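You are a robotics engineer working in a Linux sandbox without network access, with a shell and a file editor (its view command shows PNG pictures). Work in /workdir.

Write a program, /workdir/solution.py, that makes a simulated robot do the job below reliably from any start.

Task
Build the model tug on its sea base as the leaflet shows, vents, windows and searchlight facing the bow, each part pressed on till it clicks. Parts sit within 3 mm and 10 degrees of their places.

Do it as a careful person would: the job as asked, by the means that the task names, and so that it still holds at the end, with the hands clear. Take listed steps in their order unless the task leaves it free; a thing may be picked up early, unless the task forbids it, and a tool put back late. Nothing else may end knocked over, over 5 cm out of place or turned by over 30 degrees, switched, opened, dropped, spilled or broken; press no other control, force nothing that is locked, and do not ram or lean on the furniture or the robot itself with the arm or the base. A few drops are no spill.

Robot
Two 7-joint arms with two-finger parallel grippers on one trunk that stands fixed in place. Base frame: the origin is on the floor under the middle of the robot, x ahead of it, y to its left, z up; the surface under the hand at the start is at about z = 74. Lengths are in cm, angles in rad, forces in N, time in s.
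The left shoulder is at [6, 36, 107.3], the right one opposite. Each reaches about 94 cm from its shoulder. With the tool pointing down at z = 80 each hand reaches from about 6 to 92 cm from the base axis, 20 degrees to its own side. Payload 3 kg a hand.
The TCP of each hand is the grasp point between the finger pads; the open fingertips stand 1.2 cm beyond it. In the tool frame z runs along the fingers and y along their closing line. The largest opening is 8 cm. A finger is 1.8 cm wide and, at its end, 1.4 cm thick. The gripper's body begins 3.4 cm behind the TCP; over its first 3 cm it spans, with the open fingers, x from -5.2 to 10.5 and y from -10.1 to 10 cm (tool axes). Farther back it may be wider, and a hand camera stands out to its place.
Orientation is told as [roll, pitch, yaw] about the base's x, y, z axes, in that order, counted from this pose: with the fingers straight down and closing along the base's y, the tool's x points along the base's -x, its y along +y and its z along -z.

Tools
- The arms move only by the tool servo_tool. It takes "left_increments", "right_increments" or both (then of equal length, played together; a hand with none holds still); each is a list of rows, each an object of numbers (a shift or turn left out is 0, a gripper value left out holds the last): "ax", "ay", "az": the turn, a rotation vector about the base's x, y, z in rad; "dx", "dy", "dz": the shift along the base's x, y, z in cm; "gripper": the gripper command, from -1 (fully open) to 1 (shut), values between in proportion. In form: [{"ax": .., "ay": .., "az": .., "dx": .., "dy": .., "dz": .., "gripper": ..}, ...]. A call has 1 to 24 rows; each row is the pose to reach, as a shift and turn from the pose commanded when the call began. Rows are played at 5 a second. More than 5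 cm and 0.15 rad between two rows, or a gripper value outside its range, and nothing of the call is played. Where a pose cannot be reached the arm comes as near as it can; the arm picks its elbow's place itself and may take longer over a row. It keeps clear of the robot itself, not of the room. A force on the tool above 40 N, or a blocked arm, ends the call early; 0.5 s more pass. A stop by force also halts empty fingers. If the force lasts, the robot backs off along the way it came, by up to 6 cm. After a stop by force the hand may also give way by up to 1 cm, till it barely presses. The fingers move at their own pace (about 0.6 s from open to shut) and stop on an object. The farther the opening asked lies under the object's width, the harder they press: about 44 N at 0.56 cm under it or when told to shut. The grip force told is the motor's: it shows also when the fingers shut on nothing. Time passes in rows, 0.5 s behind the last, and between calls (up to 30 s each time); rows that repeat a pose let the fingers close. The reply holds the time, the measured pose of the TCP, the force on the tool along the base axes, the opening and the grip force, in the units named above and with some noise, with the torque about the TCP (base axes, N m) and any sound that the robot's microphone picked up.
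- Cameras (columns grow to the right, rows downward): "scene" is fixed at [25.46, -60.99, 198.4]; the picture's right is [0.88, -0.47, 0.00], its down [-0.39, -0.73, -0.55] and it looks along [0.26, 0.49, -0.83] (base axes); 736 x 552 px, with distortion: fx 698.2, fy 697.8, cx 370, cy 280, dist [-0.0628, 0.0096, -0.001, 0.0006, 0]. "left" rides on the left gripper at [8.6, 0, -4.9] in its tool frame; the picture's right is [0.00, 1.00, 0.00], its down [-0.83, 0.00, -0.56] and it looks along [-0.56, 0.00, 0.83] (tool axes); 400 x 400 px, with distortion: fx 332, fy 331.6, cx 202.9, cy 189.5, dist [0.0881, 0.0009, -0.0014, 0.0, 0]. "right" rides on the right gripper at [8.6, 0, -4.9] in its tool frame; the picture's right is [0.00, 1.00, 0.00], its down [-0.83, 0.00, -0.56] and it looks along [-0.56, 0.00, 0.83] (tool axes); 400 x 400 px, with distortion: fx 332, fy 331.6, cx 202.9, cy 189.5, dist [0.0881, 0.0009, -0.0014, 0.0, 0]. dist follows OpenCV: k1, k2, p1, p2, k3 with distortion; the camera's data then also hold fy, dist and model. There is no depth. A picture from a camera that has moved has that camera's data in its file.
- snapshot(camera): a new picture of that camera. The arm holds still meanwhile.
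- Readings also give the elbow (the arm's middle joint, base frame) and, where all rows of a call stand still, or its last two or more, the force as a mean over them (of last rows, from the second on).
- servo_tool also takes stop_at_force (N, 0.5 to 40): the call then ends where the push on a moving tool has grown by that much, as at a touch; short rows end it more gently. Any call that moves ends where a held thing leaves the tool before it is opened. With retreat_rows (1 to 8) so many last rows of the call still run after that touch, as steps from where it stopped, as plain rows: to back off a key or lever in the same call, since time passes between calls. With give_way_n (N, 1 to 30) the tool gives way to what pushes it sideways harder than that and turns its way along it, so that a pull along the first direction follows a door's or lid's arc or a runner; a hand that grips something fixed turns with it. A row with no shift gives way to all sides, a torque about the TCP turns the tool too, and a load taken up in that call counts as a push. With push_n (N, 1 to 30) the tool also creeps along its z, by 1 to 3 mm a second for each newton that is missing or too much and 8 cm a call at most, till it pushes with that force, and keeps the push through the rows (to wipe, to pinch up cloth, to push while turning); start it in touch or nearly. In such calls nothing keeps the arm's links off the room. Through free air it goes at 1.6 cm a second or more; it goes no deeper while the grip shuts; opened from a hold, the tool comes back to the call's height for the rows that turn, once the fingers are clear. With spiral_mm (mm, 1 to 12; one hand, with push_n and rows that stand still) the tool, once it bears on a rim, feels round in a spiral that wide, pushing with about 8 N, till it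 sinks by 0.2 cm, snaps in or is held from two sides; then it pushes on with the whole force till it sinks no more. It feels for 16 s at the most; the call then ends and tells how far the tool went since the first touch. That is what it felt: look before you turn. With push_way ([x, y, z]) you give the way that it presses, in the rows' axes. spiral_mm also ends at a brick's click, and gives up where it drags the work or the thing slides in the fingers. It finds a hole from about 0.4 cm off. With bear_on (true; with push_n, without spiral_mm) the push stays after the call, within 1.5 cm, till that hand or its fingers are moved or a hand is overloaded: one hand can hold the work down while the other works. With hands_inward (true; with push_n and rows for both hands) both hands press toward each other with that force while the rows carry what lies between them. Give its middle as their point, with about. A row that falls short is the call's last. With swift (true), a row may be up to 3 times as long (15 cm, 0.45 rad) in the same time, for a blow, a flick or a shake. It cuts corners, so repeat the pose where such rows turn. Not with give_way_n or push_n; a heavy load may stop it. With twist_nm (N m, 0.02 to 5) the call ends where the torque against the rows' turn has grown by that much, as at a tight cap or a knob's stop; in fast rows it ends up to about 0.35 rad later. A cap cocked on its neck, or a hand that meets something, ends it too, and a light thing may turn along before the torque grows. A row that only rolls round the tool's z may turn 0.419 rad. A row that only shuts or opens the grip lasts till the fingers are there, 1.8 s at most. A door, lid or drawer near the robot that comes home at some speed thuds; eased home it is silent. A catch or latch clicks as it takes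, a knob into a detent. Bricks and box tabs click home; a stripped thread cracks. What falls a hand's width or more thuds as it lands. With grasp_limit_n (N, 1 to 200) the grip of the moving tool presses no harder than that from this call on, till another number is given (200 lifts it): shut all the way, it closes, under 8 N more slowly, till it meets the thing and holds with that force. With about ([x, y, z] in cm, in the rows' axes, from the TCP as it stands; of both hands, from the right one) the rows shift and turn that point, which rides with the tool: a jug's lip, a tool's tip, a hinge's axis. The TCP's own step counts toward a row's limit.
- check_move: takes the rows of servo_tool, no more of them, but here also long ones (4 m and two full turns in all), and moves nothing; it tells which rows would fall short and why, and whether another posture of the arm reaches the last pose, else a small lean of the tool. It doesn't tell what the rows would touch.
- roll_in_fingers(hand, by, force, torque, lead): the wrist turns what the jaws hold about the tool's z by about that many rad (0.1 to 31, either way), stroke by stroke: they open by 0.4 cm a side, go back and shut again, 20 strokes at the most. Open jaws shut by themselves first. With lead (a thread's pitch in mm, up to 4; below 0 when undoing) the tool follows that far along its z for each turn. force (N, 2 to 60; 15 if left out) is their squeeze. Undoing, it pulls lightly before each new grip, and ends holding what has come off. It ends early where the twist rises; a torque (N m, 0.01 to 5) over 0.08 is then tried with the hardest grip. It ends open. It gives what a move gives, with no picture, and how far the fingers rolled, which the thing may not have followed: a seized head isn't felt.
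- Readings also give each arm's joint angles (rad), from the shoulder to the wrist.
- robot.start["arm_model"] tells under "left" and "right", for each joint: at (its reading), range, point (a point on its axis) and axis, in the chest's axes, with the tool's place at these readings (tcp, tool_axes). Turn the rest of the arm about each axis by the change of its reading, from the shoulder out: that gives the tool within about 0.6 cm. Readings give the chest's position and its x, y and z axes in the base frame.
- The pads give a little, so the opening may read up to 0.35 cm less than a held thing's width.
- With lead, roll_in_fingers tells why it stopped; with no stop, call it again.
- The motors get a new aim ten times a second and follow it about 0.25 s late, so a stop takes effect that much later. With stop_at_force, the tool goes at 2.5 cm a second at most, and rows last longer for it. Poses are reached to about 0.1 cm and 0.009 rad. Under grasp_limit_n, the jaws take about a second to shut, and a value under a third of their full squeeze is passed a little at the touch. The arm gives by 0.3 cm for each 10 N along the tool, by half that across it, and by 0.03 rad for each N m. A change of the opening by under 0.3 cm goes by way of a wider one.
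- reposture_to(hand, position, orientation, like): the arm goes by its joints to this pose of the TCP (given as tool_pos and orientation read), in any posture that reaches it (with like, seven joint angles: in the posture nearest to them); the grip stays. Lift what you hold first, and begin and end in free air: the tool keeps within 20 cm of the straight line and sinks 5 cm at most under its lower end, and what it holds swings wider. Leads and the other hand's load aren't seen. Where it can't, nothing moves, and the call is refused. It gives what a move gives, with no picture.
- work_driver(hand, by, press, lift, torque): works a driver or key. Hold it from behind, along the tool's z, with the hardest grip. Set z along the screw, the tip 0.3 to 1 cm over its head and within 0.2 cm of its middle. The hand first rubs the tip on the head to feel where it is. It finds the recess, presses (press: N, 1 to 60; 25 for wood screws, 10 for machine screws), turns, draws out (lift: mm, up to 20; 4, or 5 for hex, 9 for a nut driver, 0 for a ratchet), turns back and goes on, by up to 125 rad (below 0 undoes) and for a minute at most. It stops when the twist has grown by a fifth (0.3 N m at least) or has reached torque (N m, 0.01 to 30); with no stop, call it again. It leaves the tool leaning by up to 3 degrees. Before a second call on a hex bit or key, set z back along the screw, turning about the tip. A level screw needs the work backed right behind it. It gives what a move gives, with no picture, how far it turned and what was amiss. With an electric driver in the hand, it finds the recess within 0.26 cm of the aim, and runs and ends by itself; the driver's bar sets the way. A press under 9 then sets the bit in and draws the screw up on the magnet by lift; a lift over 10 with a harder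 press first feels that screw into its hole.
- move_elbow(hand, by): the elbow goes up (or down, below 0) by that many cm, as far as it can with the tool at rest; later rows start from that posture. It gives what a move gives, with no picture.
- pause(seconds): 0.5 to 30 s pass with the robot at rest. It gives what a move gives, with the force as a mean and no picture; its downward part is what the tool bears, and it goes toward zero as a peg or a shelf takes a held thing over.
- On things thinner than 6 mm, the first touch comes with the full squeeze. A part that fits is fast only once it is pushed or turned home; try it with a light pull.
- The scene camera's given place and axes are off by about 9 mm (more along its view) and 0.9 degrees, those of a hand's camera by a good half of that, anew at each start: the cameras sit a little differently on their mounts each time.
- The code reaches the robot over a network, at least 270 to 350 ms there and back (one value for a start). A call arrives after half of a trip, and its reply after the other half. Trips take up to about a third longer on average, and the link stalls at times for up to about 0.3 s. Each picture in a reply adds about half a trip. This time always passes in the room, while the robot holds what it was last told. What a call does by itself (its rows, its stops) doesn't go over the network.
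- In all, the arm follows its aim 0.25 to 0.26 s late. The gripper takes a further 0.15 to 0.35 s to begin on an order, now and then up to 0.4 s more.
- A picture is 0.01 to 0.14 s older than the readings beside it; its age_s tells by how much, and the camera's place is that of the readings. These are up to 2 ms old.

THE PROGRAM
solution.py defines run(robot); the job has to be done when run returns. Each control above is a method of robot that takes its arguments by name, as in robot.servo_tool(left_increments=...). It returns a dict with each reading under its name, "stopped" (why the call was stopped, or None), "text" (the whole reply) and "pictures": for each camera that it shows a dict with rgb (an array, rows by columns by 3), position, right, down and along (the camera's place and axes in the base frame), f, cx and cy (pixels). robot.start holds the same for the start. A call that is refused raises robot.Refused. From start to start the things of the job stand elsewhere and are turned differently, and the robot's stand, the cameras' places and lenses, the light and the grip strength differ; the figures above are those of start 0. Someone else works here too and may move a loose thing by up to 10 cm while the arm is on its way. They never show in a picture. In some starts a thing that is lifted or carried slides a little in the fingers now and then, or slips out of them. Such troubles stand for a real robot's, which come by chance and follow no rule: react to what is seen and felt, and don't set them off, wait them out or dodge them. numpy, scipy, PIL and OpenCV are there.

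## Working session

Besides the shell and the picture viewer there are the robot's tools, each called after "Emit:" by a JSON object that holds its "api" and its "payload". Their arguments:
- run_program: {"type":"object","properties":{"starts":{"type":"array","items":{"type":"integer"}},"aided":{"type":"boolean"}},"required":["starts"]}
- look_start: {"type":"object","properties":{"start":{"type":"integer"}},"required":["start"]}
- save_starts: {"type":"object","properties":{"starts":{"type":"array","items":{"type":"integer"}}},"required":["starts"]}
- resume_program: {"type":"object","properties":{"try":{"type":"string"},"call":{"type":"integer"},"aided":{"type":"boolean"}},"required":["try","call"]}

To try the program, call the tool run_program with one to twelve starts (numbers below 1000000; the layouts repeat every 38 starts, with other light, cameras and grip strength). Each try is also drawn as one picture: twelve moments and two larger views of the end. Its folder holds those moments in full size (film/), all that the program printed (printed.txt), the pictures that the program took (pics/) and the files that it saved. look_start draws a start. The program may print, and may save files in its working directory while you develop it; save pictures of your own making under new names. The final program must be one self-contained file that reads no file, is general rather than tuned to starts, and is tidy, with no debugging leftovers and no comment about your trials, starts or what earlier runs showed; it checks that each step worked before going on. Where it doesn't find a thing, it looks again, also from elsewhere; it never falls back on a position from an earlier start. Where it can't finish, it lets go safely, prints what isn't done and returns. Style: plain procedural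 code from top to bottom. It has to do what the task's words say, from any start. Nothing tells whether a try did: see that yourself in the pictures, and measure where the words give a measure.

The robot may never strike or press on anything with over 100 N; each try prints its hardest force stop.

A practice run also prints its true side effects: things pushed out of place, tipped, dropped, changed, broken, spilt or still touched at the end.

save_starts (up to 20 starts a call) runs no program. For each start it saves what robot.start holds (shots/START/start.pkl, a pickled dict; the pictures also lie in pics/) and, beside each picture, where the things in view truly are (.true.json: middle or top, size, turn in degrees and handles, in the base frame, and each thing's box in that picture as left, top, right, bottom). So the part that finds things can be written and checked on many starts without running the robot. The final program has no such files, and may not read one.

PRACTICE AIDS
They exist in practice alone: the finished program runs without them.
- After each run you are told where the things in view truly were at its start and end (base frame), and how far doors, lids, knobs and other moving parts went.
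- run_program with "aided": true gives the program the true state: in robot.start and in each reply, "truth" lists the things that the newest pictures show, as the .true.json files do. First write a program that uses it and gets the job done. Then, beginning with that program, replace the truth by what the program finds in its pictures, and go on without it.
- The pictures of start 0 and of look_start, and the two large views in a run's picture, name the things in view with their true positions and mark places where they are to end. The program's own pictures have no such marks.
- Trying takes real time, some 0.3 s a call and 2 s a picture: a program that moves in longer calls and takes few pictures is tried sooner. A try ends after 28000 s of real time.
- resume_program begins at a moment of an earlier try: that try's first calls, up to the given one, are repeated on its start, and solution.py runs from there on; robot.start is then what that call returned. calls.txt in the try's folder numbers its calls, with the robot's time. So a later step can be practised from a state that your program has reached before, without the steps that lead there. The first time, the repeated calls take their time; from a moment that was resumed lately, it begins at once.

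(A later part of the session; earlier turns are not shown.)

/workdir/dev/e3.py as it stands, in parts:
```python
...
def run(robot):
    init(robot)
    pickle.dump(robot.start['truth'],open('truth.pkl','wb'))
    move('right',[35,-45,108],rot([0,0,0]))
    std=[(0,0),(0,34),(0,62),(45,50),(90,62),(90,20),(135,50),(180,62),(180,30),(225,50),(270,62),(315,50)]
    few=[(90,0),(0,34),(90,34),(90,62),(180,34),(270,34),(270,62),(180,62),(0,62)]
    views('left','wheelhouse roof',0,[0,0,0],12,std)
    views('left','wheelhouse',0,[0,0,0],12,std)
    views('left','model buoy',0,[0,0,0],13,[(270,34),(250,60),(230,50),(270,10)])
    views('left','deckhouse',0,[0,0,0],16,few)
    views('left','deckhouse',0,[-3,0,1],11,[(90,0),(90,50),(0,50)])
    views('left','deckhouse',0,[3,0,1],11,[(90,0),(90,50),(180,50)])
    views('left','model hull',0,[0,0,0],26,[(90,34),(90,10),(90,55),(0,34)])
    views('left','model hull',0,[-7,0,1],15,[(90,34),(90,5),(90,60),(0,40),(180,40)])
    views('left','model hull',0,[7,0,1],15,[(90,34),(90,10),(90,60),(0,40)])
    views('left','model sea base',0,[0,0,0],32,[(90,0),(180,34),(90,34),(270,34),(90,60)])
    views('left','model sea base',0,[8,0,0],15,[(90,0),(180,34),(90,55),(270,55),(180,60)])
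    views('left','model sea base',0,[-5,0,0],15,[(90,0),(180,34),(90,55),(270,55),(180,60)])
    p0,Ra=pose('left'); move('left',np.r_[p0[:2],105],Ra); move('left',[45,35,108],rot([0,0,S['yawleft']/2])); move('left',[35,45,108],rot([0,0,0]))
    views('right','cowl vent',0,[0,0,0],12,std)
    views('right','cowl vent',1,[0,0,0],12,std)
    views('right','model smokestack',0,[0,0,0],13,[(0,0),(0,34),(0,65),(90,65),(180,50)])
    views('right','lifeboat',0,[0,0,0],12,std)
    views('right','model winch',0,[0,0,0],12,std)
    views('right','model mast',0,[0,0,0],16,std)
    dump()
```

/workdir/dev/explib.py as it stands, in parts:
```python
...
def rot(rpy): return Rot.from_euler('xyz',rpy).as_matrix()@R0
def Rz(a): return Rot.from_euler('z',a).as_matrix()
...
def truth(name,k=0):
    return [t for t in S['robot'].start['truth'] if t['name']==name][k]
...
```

View /workdir/view/s.png

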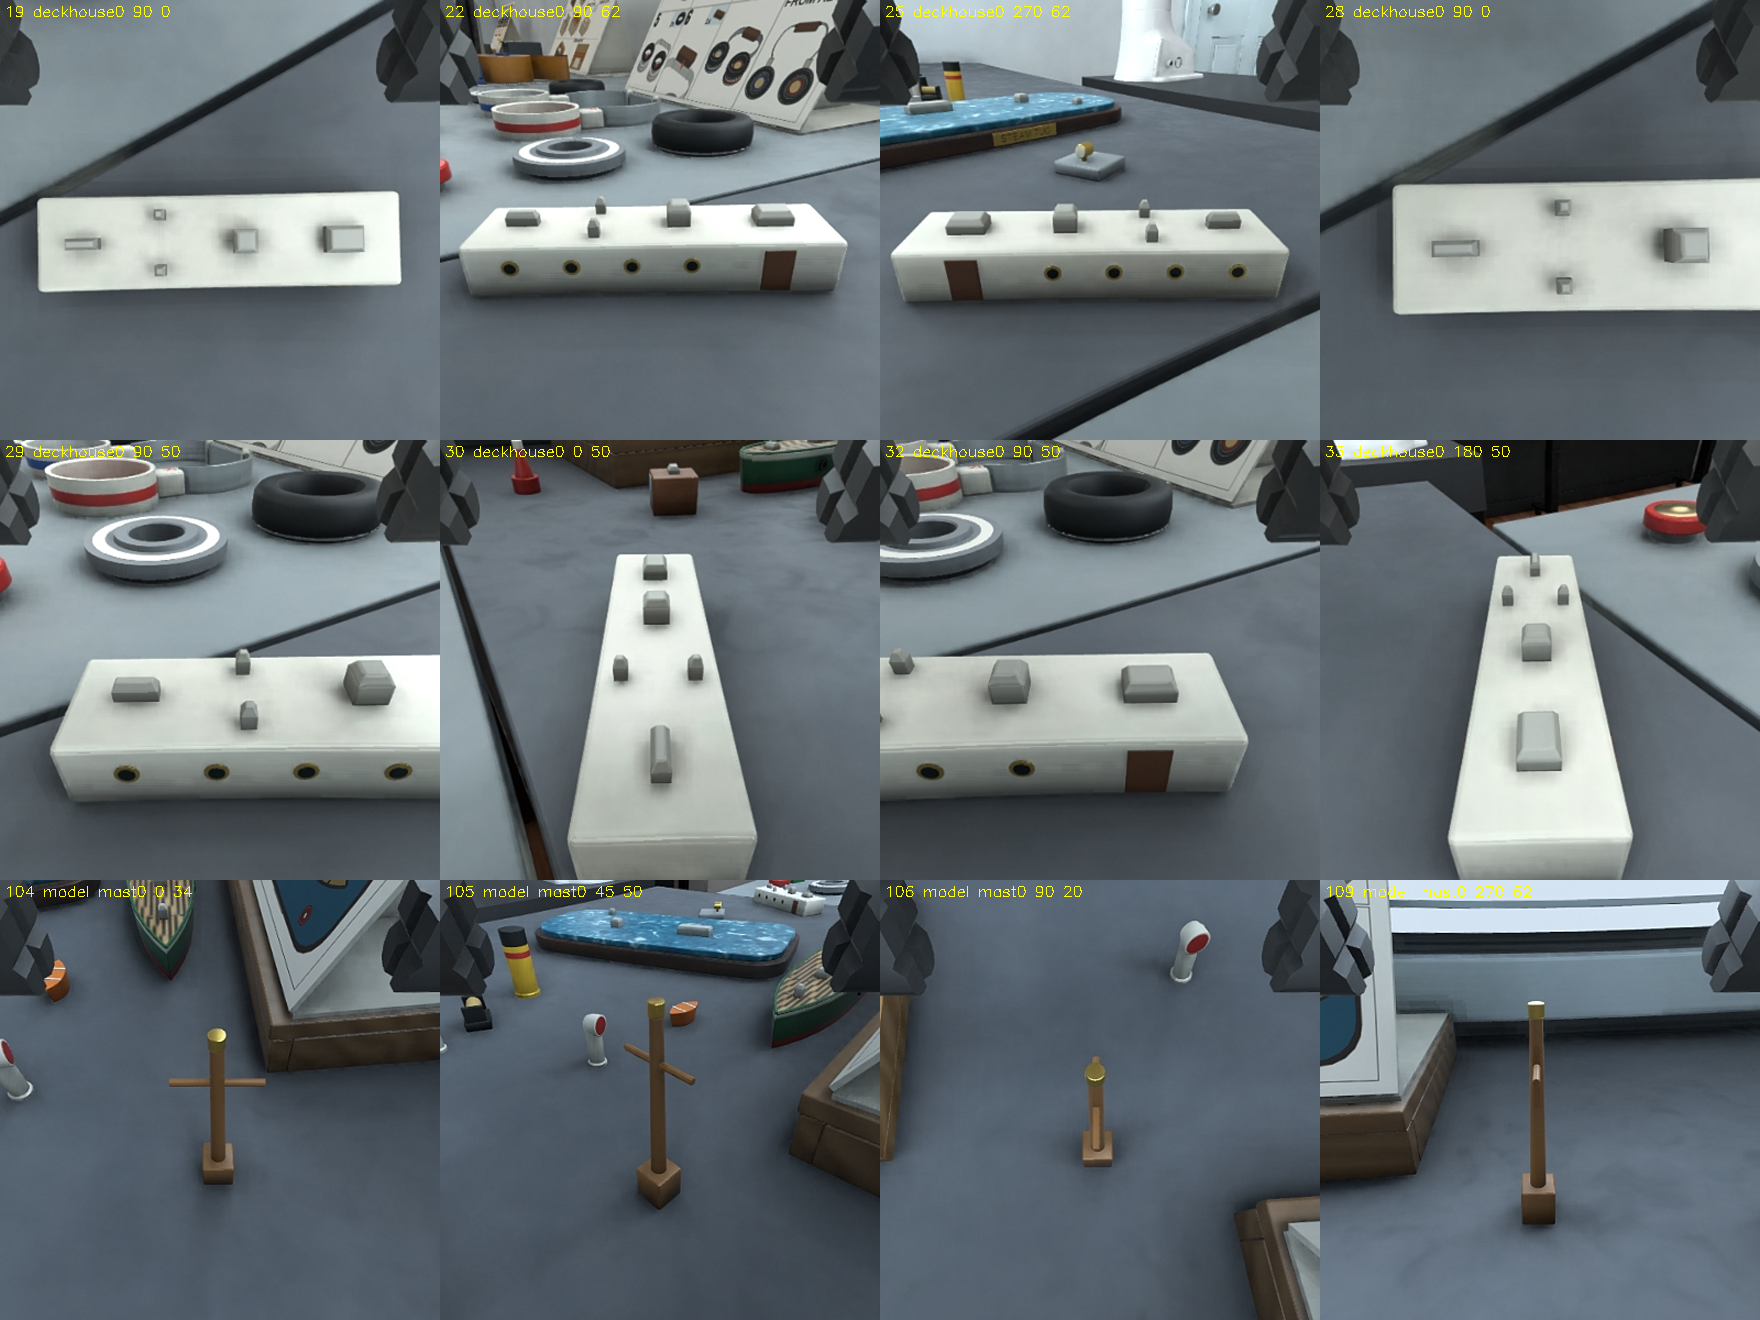

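View /workdir/view/s2.png

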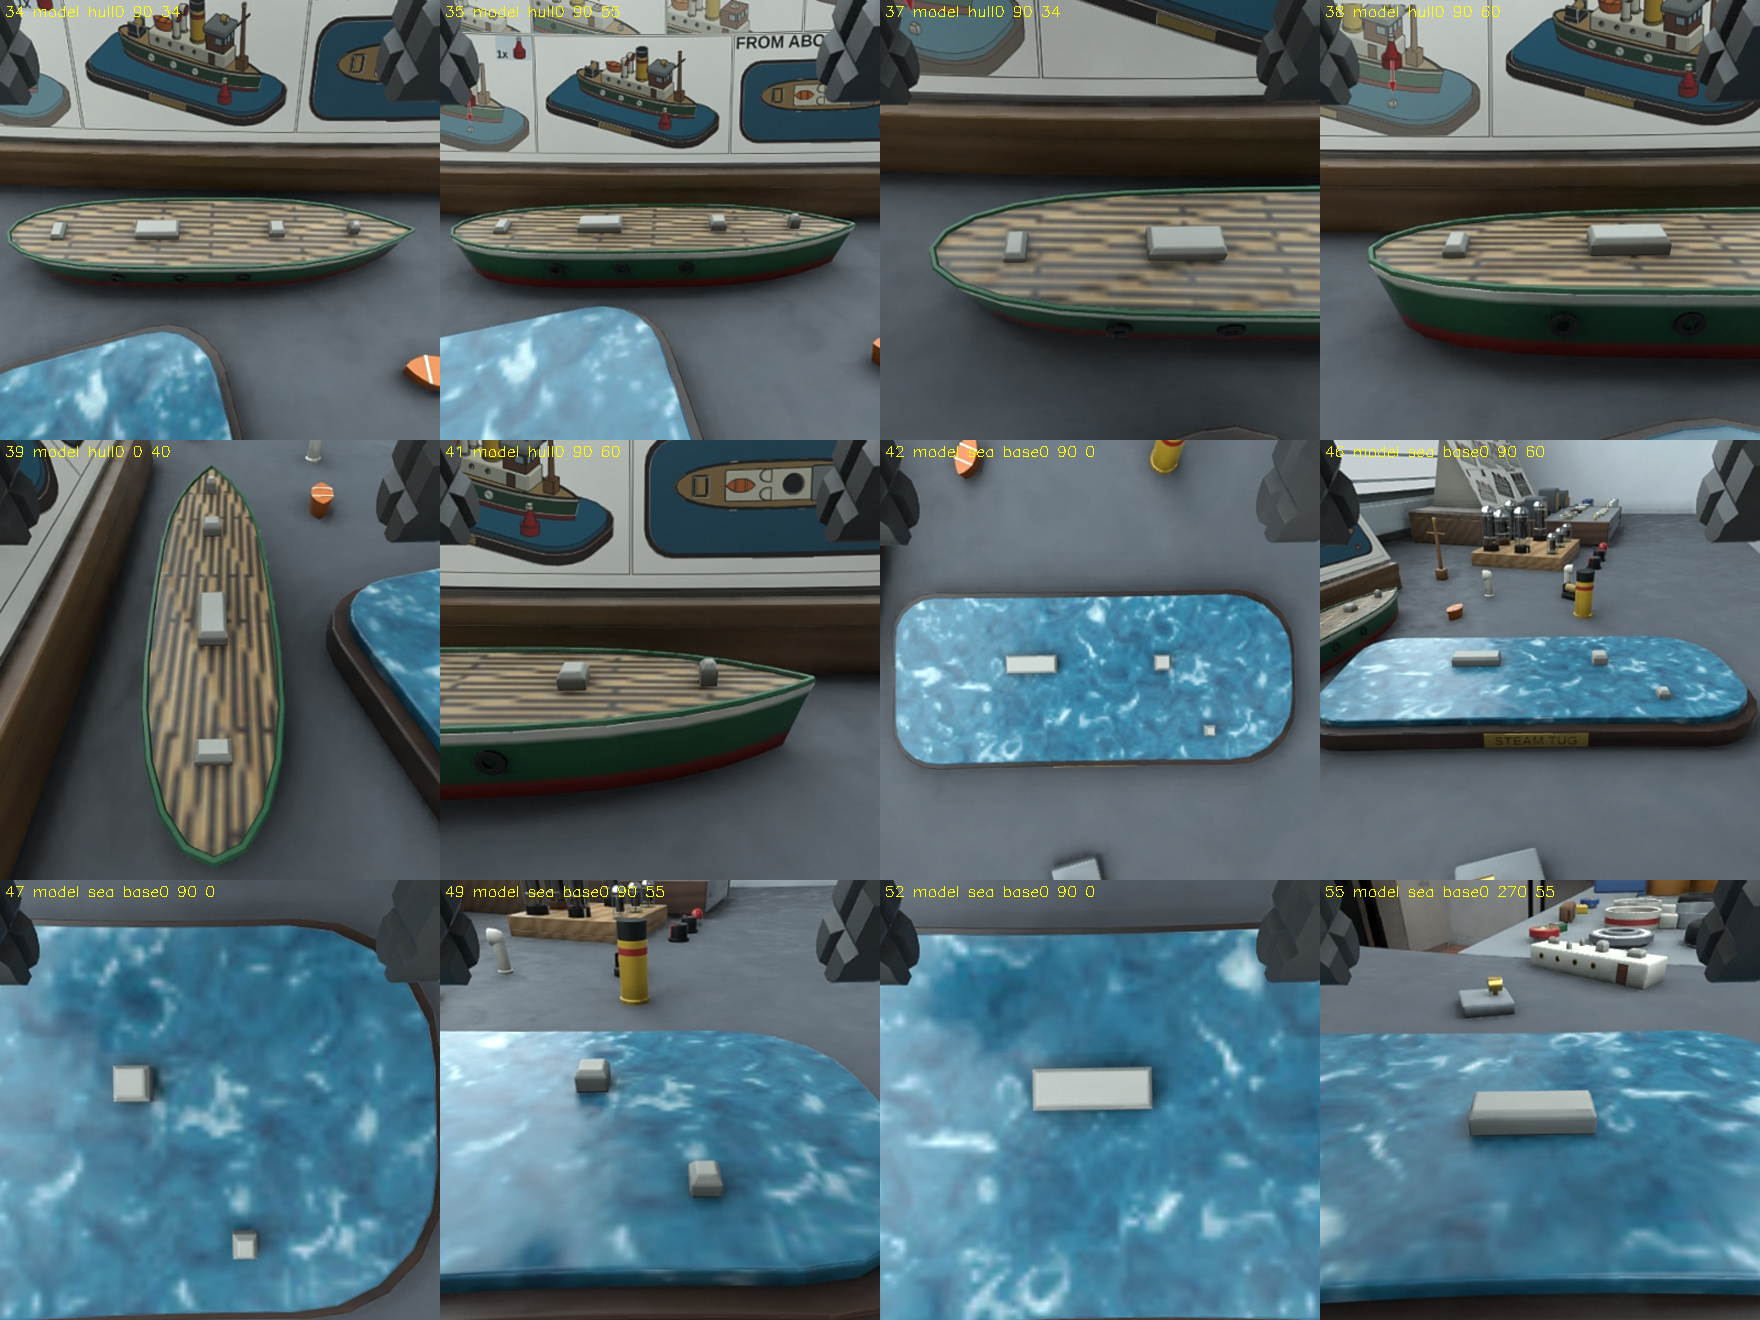

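```bash
cd /workdir; cat > dev/cal0.py <<'E'
import sys,pickle,numpy as np,cv2
sys.path.insert(0,'dev')
from explib import *
from scipy.optimize import least_squares
L=pickle.load(open('runs/005_start13/log.pkl','rb'))
T={}
for t in pickle.load(open('runs/005_start13/truth.pkl','rb')): T.setdefault(t['name'],[]).append(t)
def campose(l,c):
    p=l['pic']; R=np.array([p['right'],p['down'],p['along']]).T
    u,s,vt=np.linalg.svd(R); R=u@vt
    return np.array(p['position'])+R@c[:3], R@Rot.from_rotvec(c[3:6]).as_matrix()
def Kof(l,c):
    p=l['pic']; return p['f']*(1+c[6]),p['fy']*(1+c[6]),p['cx']+c[7],p['cy']+c[8],np.array(p['dist'])+[c[9],0,0,0,0]
def proj(l,c,P):
    o,R=campose(l,c); q=(P-o)@R; x=q[...,0]/q[...,2]; y=q[...,1]/q[...,2]
    f,fy,cx,cy,(k1,k2,p1,p2,k3)=Kof(l,c); r=x*x+y*y; g=1+r*(k1+r*(k2+r*k3))
    return np.stack([f*(x*g+2*p1*x*y+p2*(r+2*x*x))+cx,fy*(y*g+p1*(r+2*y*y)+2*p2*x*y)+cy],-1)
def back(l,c,uv,z):
    o,R=campose(l,c); f,fy,cx,cy,d=Kof(l,c)
    q=cv2.undistortPoints(uv.reshape(-1,1,2).astype(float),np.array([[f,0,cx],[0,fy,cy],[0,0,1]]),d).reshape(-1,2)
    ray=np.c_[q,np.ones(len(q))]@R.T
    return o+ray*((z-o[2])/ray[:,2])[:,None]
if __name__=='__main__':
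    for i in (42,47,53,60):
        l=L[i]; h=l['cam']; p=np.array(l['state'][h+'_tool_pos']); R=rot(l['state'][h+'_orientation']); o,Rc=campose(l,np.zeros(10))
        print(np.round(R.T@(o-p),3),np.round(Rot.from_matrix(R.T@Rc).as_rotvec(),4),l['state'][h+'_tool_pos'],l['state'][h+'_orientation'],l['pic']['position'],l['pic']['age_s'])
    b=T['model sea base'][0]; Rb=Rz(np.radians(b['yaw'])); cb=np.array(b['centre'])
    idx=list(range(42,57)); res=0.05
    gx,gy=np.meshgrid(np.arange(-15,15,res),np.arange(-6.2,6.2,res))
    c=np.zeros(10); z=76.3
    for it,sr in enumerate((30,12,5,4)):
        P=np.stack([gx,gy,0*gx],-1)@Rb.T+[cb[0],cb[1],z]
        O=[]
        for i in idx:
            uv=proj(L[i],c,P).astype(np.float32)
            m=(uv[...,0]>3)&(uv[...,0]<396)&(uv[...,1]>3)&(uv[...,1]<396)&~((uv[...,1]>295)&(np.abs(uv[...,0]-200)>130))
            g=cv2.remap(L[i]['pic']['rgb'][...,0].astype(np.float32),uv[...,0],uv[...,1],cv2.INTER_CUBIC)
            g=cv2.GaussianBlur(g,(0,0),1.5)-cv2.GaussianBlur(g,(0,0),8)
            for (x,y,sx,sy) in ((-5,1.3,3.3,2),(5.5,1.3,1.8,1.8),(9.5,-4.2,1.6,1.6)): m&=~((np.abs(gx-x)<sx)&(np.abs(gy-y)<sy))
            O.append((g,m,uv))
        M=[]; w=22
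        for k in range(1,len(idx)):
            pa=[];pb=[]
            for r in range(w,gx.shape[0]-w,25):
                for q in range(w,gx.shape[1]-w,25):
                    if not(O[k][1][r-w:r+w+1,q-w:q+w+1].all() and O[0][1][r-w:r+w+1,q-w:q+w+1].all()): continue
                    r0,q0=max(0,r-w-sr),max(0,q-w-sr)
                    s=cv2.matchTemplate(O[0][0][r0:r+w+sr+1,q0:q+w+sr+1],O[k][0][r-w:r+w+1,q-w:q+w+1],cv2.TM_CCOEFF_NORMED)
                    a,bb=np.unravel_index(s.argmax(),s.shape)
                    if s.max()<0.8 or a in(0,s.shape[0]-1) or bb in (0,s.shape[1]-1): continue
                    da=0.5*(s[a-1,bb]-s[a+1,bb])/(s[a-1,bb]-2*s[a,bb]+s[a+1,bb]); db=0.5*(s[a,bb-1]-s[a,bb+1])/(s[a,bb-1]-2*s[a,bb]+s[a,bb+1])
                    Pm=np.array([-15+res*(q0+bb+db+w),-6.2+res*(r0+a+da+w),0])@Rb.T+[cb[0],cb[1],z]
                    pa.append(proj(L[idx[0]],c,Pm)); pb.append(O[k][2][r,q])
            if pa: M.append((idx[k],np.array(pa),np.array(pb)))
        for free in ([0,1,2,3,4,5,6,7,8,9],[0,1,2,3,4,5,6],[0,1,2,3,4,5]):
            def f(v):
                cc=np.zeros(10); cc[free]=v[:-1]
                return np.concatenate([(back(L[42],cc,a,v[-1])-back(L[i],cc,b_,v[-1]))[:,:2].ravel() for i,a,b_ in M])
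            s=least_squares(f,np.r_[c[free],z],loss='soft_l1',f_scale=0.03,x_scale='jac')
            print(it,sum(len(m[1]) for m in M),np.round(s.x,4),'mad',np.median(np.abs(s.fun)).round(4))
        c[:]=0; c[free]=s.x[:-1]; z=s.x[-1]
    for i,a,b_ in M:
        d=(back(L[42],c,a,z)-back(L[i],c,b_,z))[:,:2]; print(i,len(d),np.median(d,0).round(3),d.std(0).round(3))
    np.save('dev/cal13_left.npy',c)
E
python3 dev/cal0.py
```

```text
[ 8.615 -0.031 -4.906] [-0.4674 -0.4662  1.5199] [55.97, 1.1, 98.68] [-0.002, 0.597, -1.29] [ 54.74   5.29 107.58] 0.116
[ 8.62  -0.021 -4.892] [-0.4699 -0.4677  1.5201] [48.08, -1.04, 81.61] [-0.004, 0.599, -1.29] [46.87  3.15 90.51] 0.114
[ 8.711 -0.032 -4.886] [-0.4691 -0.4681  1.5202] [59.73, 6.7, 83.03] [-0.002, 0.005, 0.281] [51.39  4.27 87.96] 0.097
[ 8.655  0.042 -4.922] [-0.466  -0.465   1.5216] [57.61, -21.2, 83.15] [-0.002, -0.49, -1.396] [ 55.93 -11.39  83.42] 0.111
0 823 [-1.1670e-01  2.8000e-01  1.2654e+00 -9.5000e-03 -2.7000e-03  1.0400e-02
  2.3000e-03 -1.5690e-01 -4.0440e-01 -7.6000e-03  7.6389e+01] mad 0.021
0 823 [-1.14700e-01  2.81100e-01  1.26450e+00 -1.06000e-02 -2.40000e-03
  1.04000e-02  1.40000e-03  7.63899e+01] mad 0.0208
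0 823 [-1.15400e-01  2.83200e-01  1.28800e+00 -1.06000e-02 -2.30000e-03
  1.03000e-02  7.63912e+01] mad 0.0206
1 862 [-1.16900e-01  2.71700e-01  1.25260e+00 -8.90000e-03 -2.90000e-03
  1.02000e-02  2.80000e-03 -2.34000e-01 -6.56100e-01 -5.60000e-03
  7.63829e+01] mad 0.0189
1 862 [-1.15100e-01  2.72900e-01  1.25230e+00 -1.08000e-02 -2.40000e-03
  1.01000e-02  2.40000e-03  7.63834e+01] mad 0.0192
1 862 [-1.15700e-01  2.76600e-01  1.29170e+00 -1.07000e-02 -2.30000e-03
  1.00000e-02  7.63857e+01] mad 0.0192
2 861 [-1.17200e-01  2.72200e-01  1.25110e+00 -8.80000e-03 -2.90000e-03
  1.01000e-02  2.80000e-03 -2.22200e-01 -6.93200e-01 -5.40000e-03
  7.63833e+01] mad 0.019
2 861 [-1.15400e-01  2.73400e-01  1.25100e+00 -1.08000e-02 -2.30000e-03
  1.01000e-02  2.40000e-03  7.63837e+01] mad 0.0191
2 861 [-1.1610e-01  2.7720e-01  1.2907e+00 -1.0700e-02 -2.3000e-03  1.0000e-02
  7.6386e+01] mad 0.0189
3 861 [-1.1720e-01  2.7180e-01  1.2519e+00 -8.8000e-03 -2.9000e-03  1.0100e-02
  2.8000e-03 -2.2090e-01 -6.9710e-01 -5.5000e-03  7.6383e+01] mad 0.0189
3 861 [-1.15500e-01  2.73000e-01  1.25200e+00 -1.08000e-02 -2.30000e-03
  1.00000e-02  2.40000e-03  7.63835e+01] mad 0.0191
3 861 [-1.16200e-01  2.76700e-01  1.29100e+00 -1.07000e-02 -2.30000e-03
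  1.00000e-02  7.63858e+01] mad 0.019
43 103 [-0.032 -0.002] [0.029 0.027]
44 112 [0.002 0.002] [0.017 0.014]
45 123 [ 0.018 -0.014] [0.017 0.013]
46 109 [ 0.021 -0.015] [0.029 0.033]
47 40 [-0.03   0.025] [0.015 0.009]
48 54 [-0.001  0.015] [0.023 0.024]
49 37 [ 0.001 -0.033] [0.032 0.019]
50 42 [ 0.015 -0.004] [0.02  0.018]
51 63 [-0.004  0.027] [0.042 0.022]
52 36 [-0.002  0.005] [0.018 0.011]
53 41 [0.017 0.048] [0.023 0.027]
54 37 [-0.008  0.046] [0.016 0.024]
55 28 [0.031 0.034] [0.035 0.02 ]
56 36 [-0.032  0.009] [0.026 0.017]
```

```bash
cd /workdir; cat > dev/ortho.py <<'E'
from cal0 import *
c=np.load('dev/cal13_left.npy')
def ortho(i,name,z,xr,yr,ppc,side=None):
    b=T[name][0]; Rb=Rz(np.radians(b['yaw'])); cb=np.array(b['centre'])
    gx,gy=np.meshgrid(np.arange(xr[0],xr[1],1/ppc),np.arange(yr[1],yr[0],-1/ppc))
    Q=np.stack([gx,gy,0*gx+z],-1) if side is None else np.stack([gx,0*gx+z,gy],-1)
    P=Q@Rb.T+[cb[0],cb[1],74]
    uv=proj(L[i],c,P).astype(np.float32)
    g=cv2.remap(L[i]['pic']['rgb'],uv[...,0],uv[...,1],cv2.INTER_CUBIC)
    g=(255*(g/255.)**0.7).astype(np.uint8)
    for x in range(int(np.ceil(xr[0])),int(xr[1])+1):
        for y in range(int(np.ceil(yr[0])),int(yr[1])+1):
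            cv2.circle(g,(int((x-xr[0])*ppc),int((yr[1]-y)*ppc)),2 if x%5==0 and y%5==0 else 1,(255,0,0),-1)
        if x%2==0: cv2.putText(g,str(x),(int((x-xr[0])*ppc)-5,12),0,0.4,(255,255,0),1)
    return g
ims=[ortho(42,'model sea base',2.39,(-17.5,17.5),(-8,8),40),ortho(34,'model hull',3.2,(-17.5,17.5),(-3.5,3.5),40),ortho(35,'model hull',-2.7,(-17.5,17.5),(-1,4.5),40,1),ortho(46,'model sea base',-7.3,(-17.5,17.5),(-1,3.5),40,1)]
cv2.imwrite('view/s.png',np.vstack(ims)[:,:,::-1])
E
python3 dev/ortho.py
```

```text
(no output)
```

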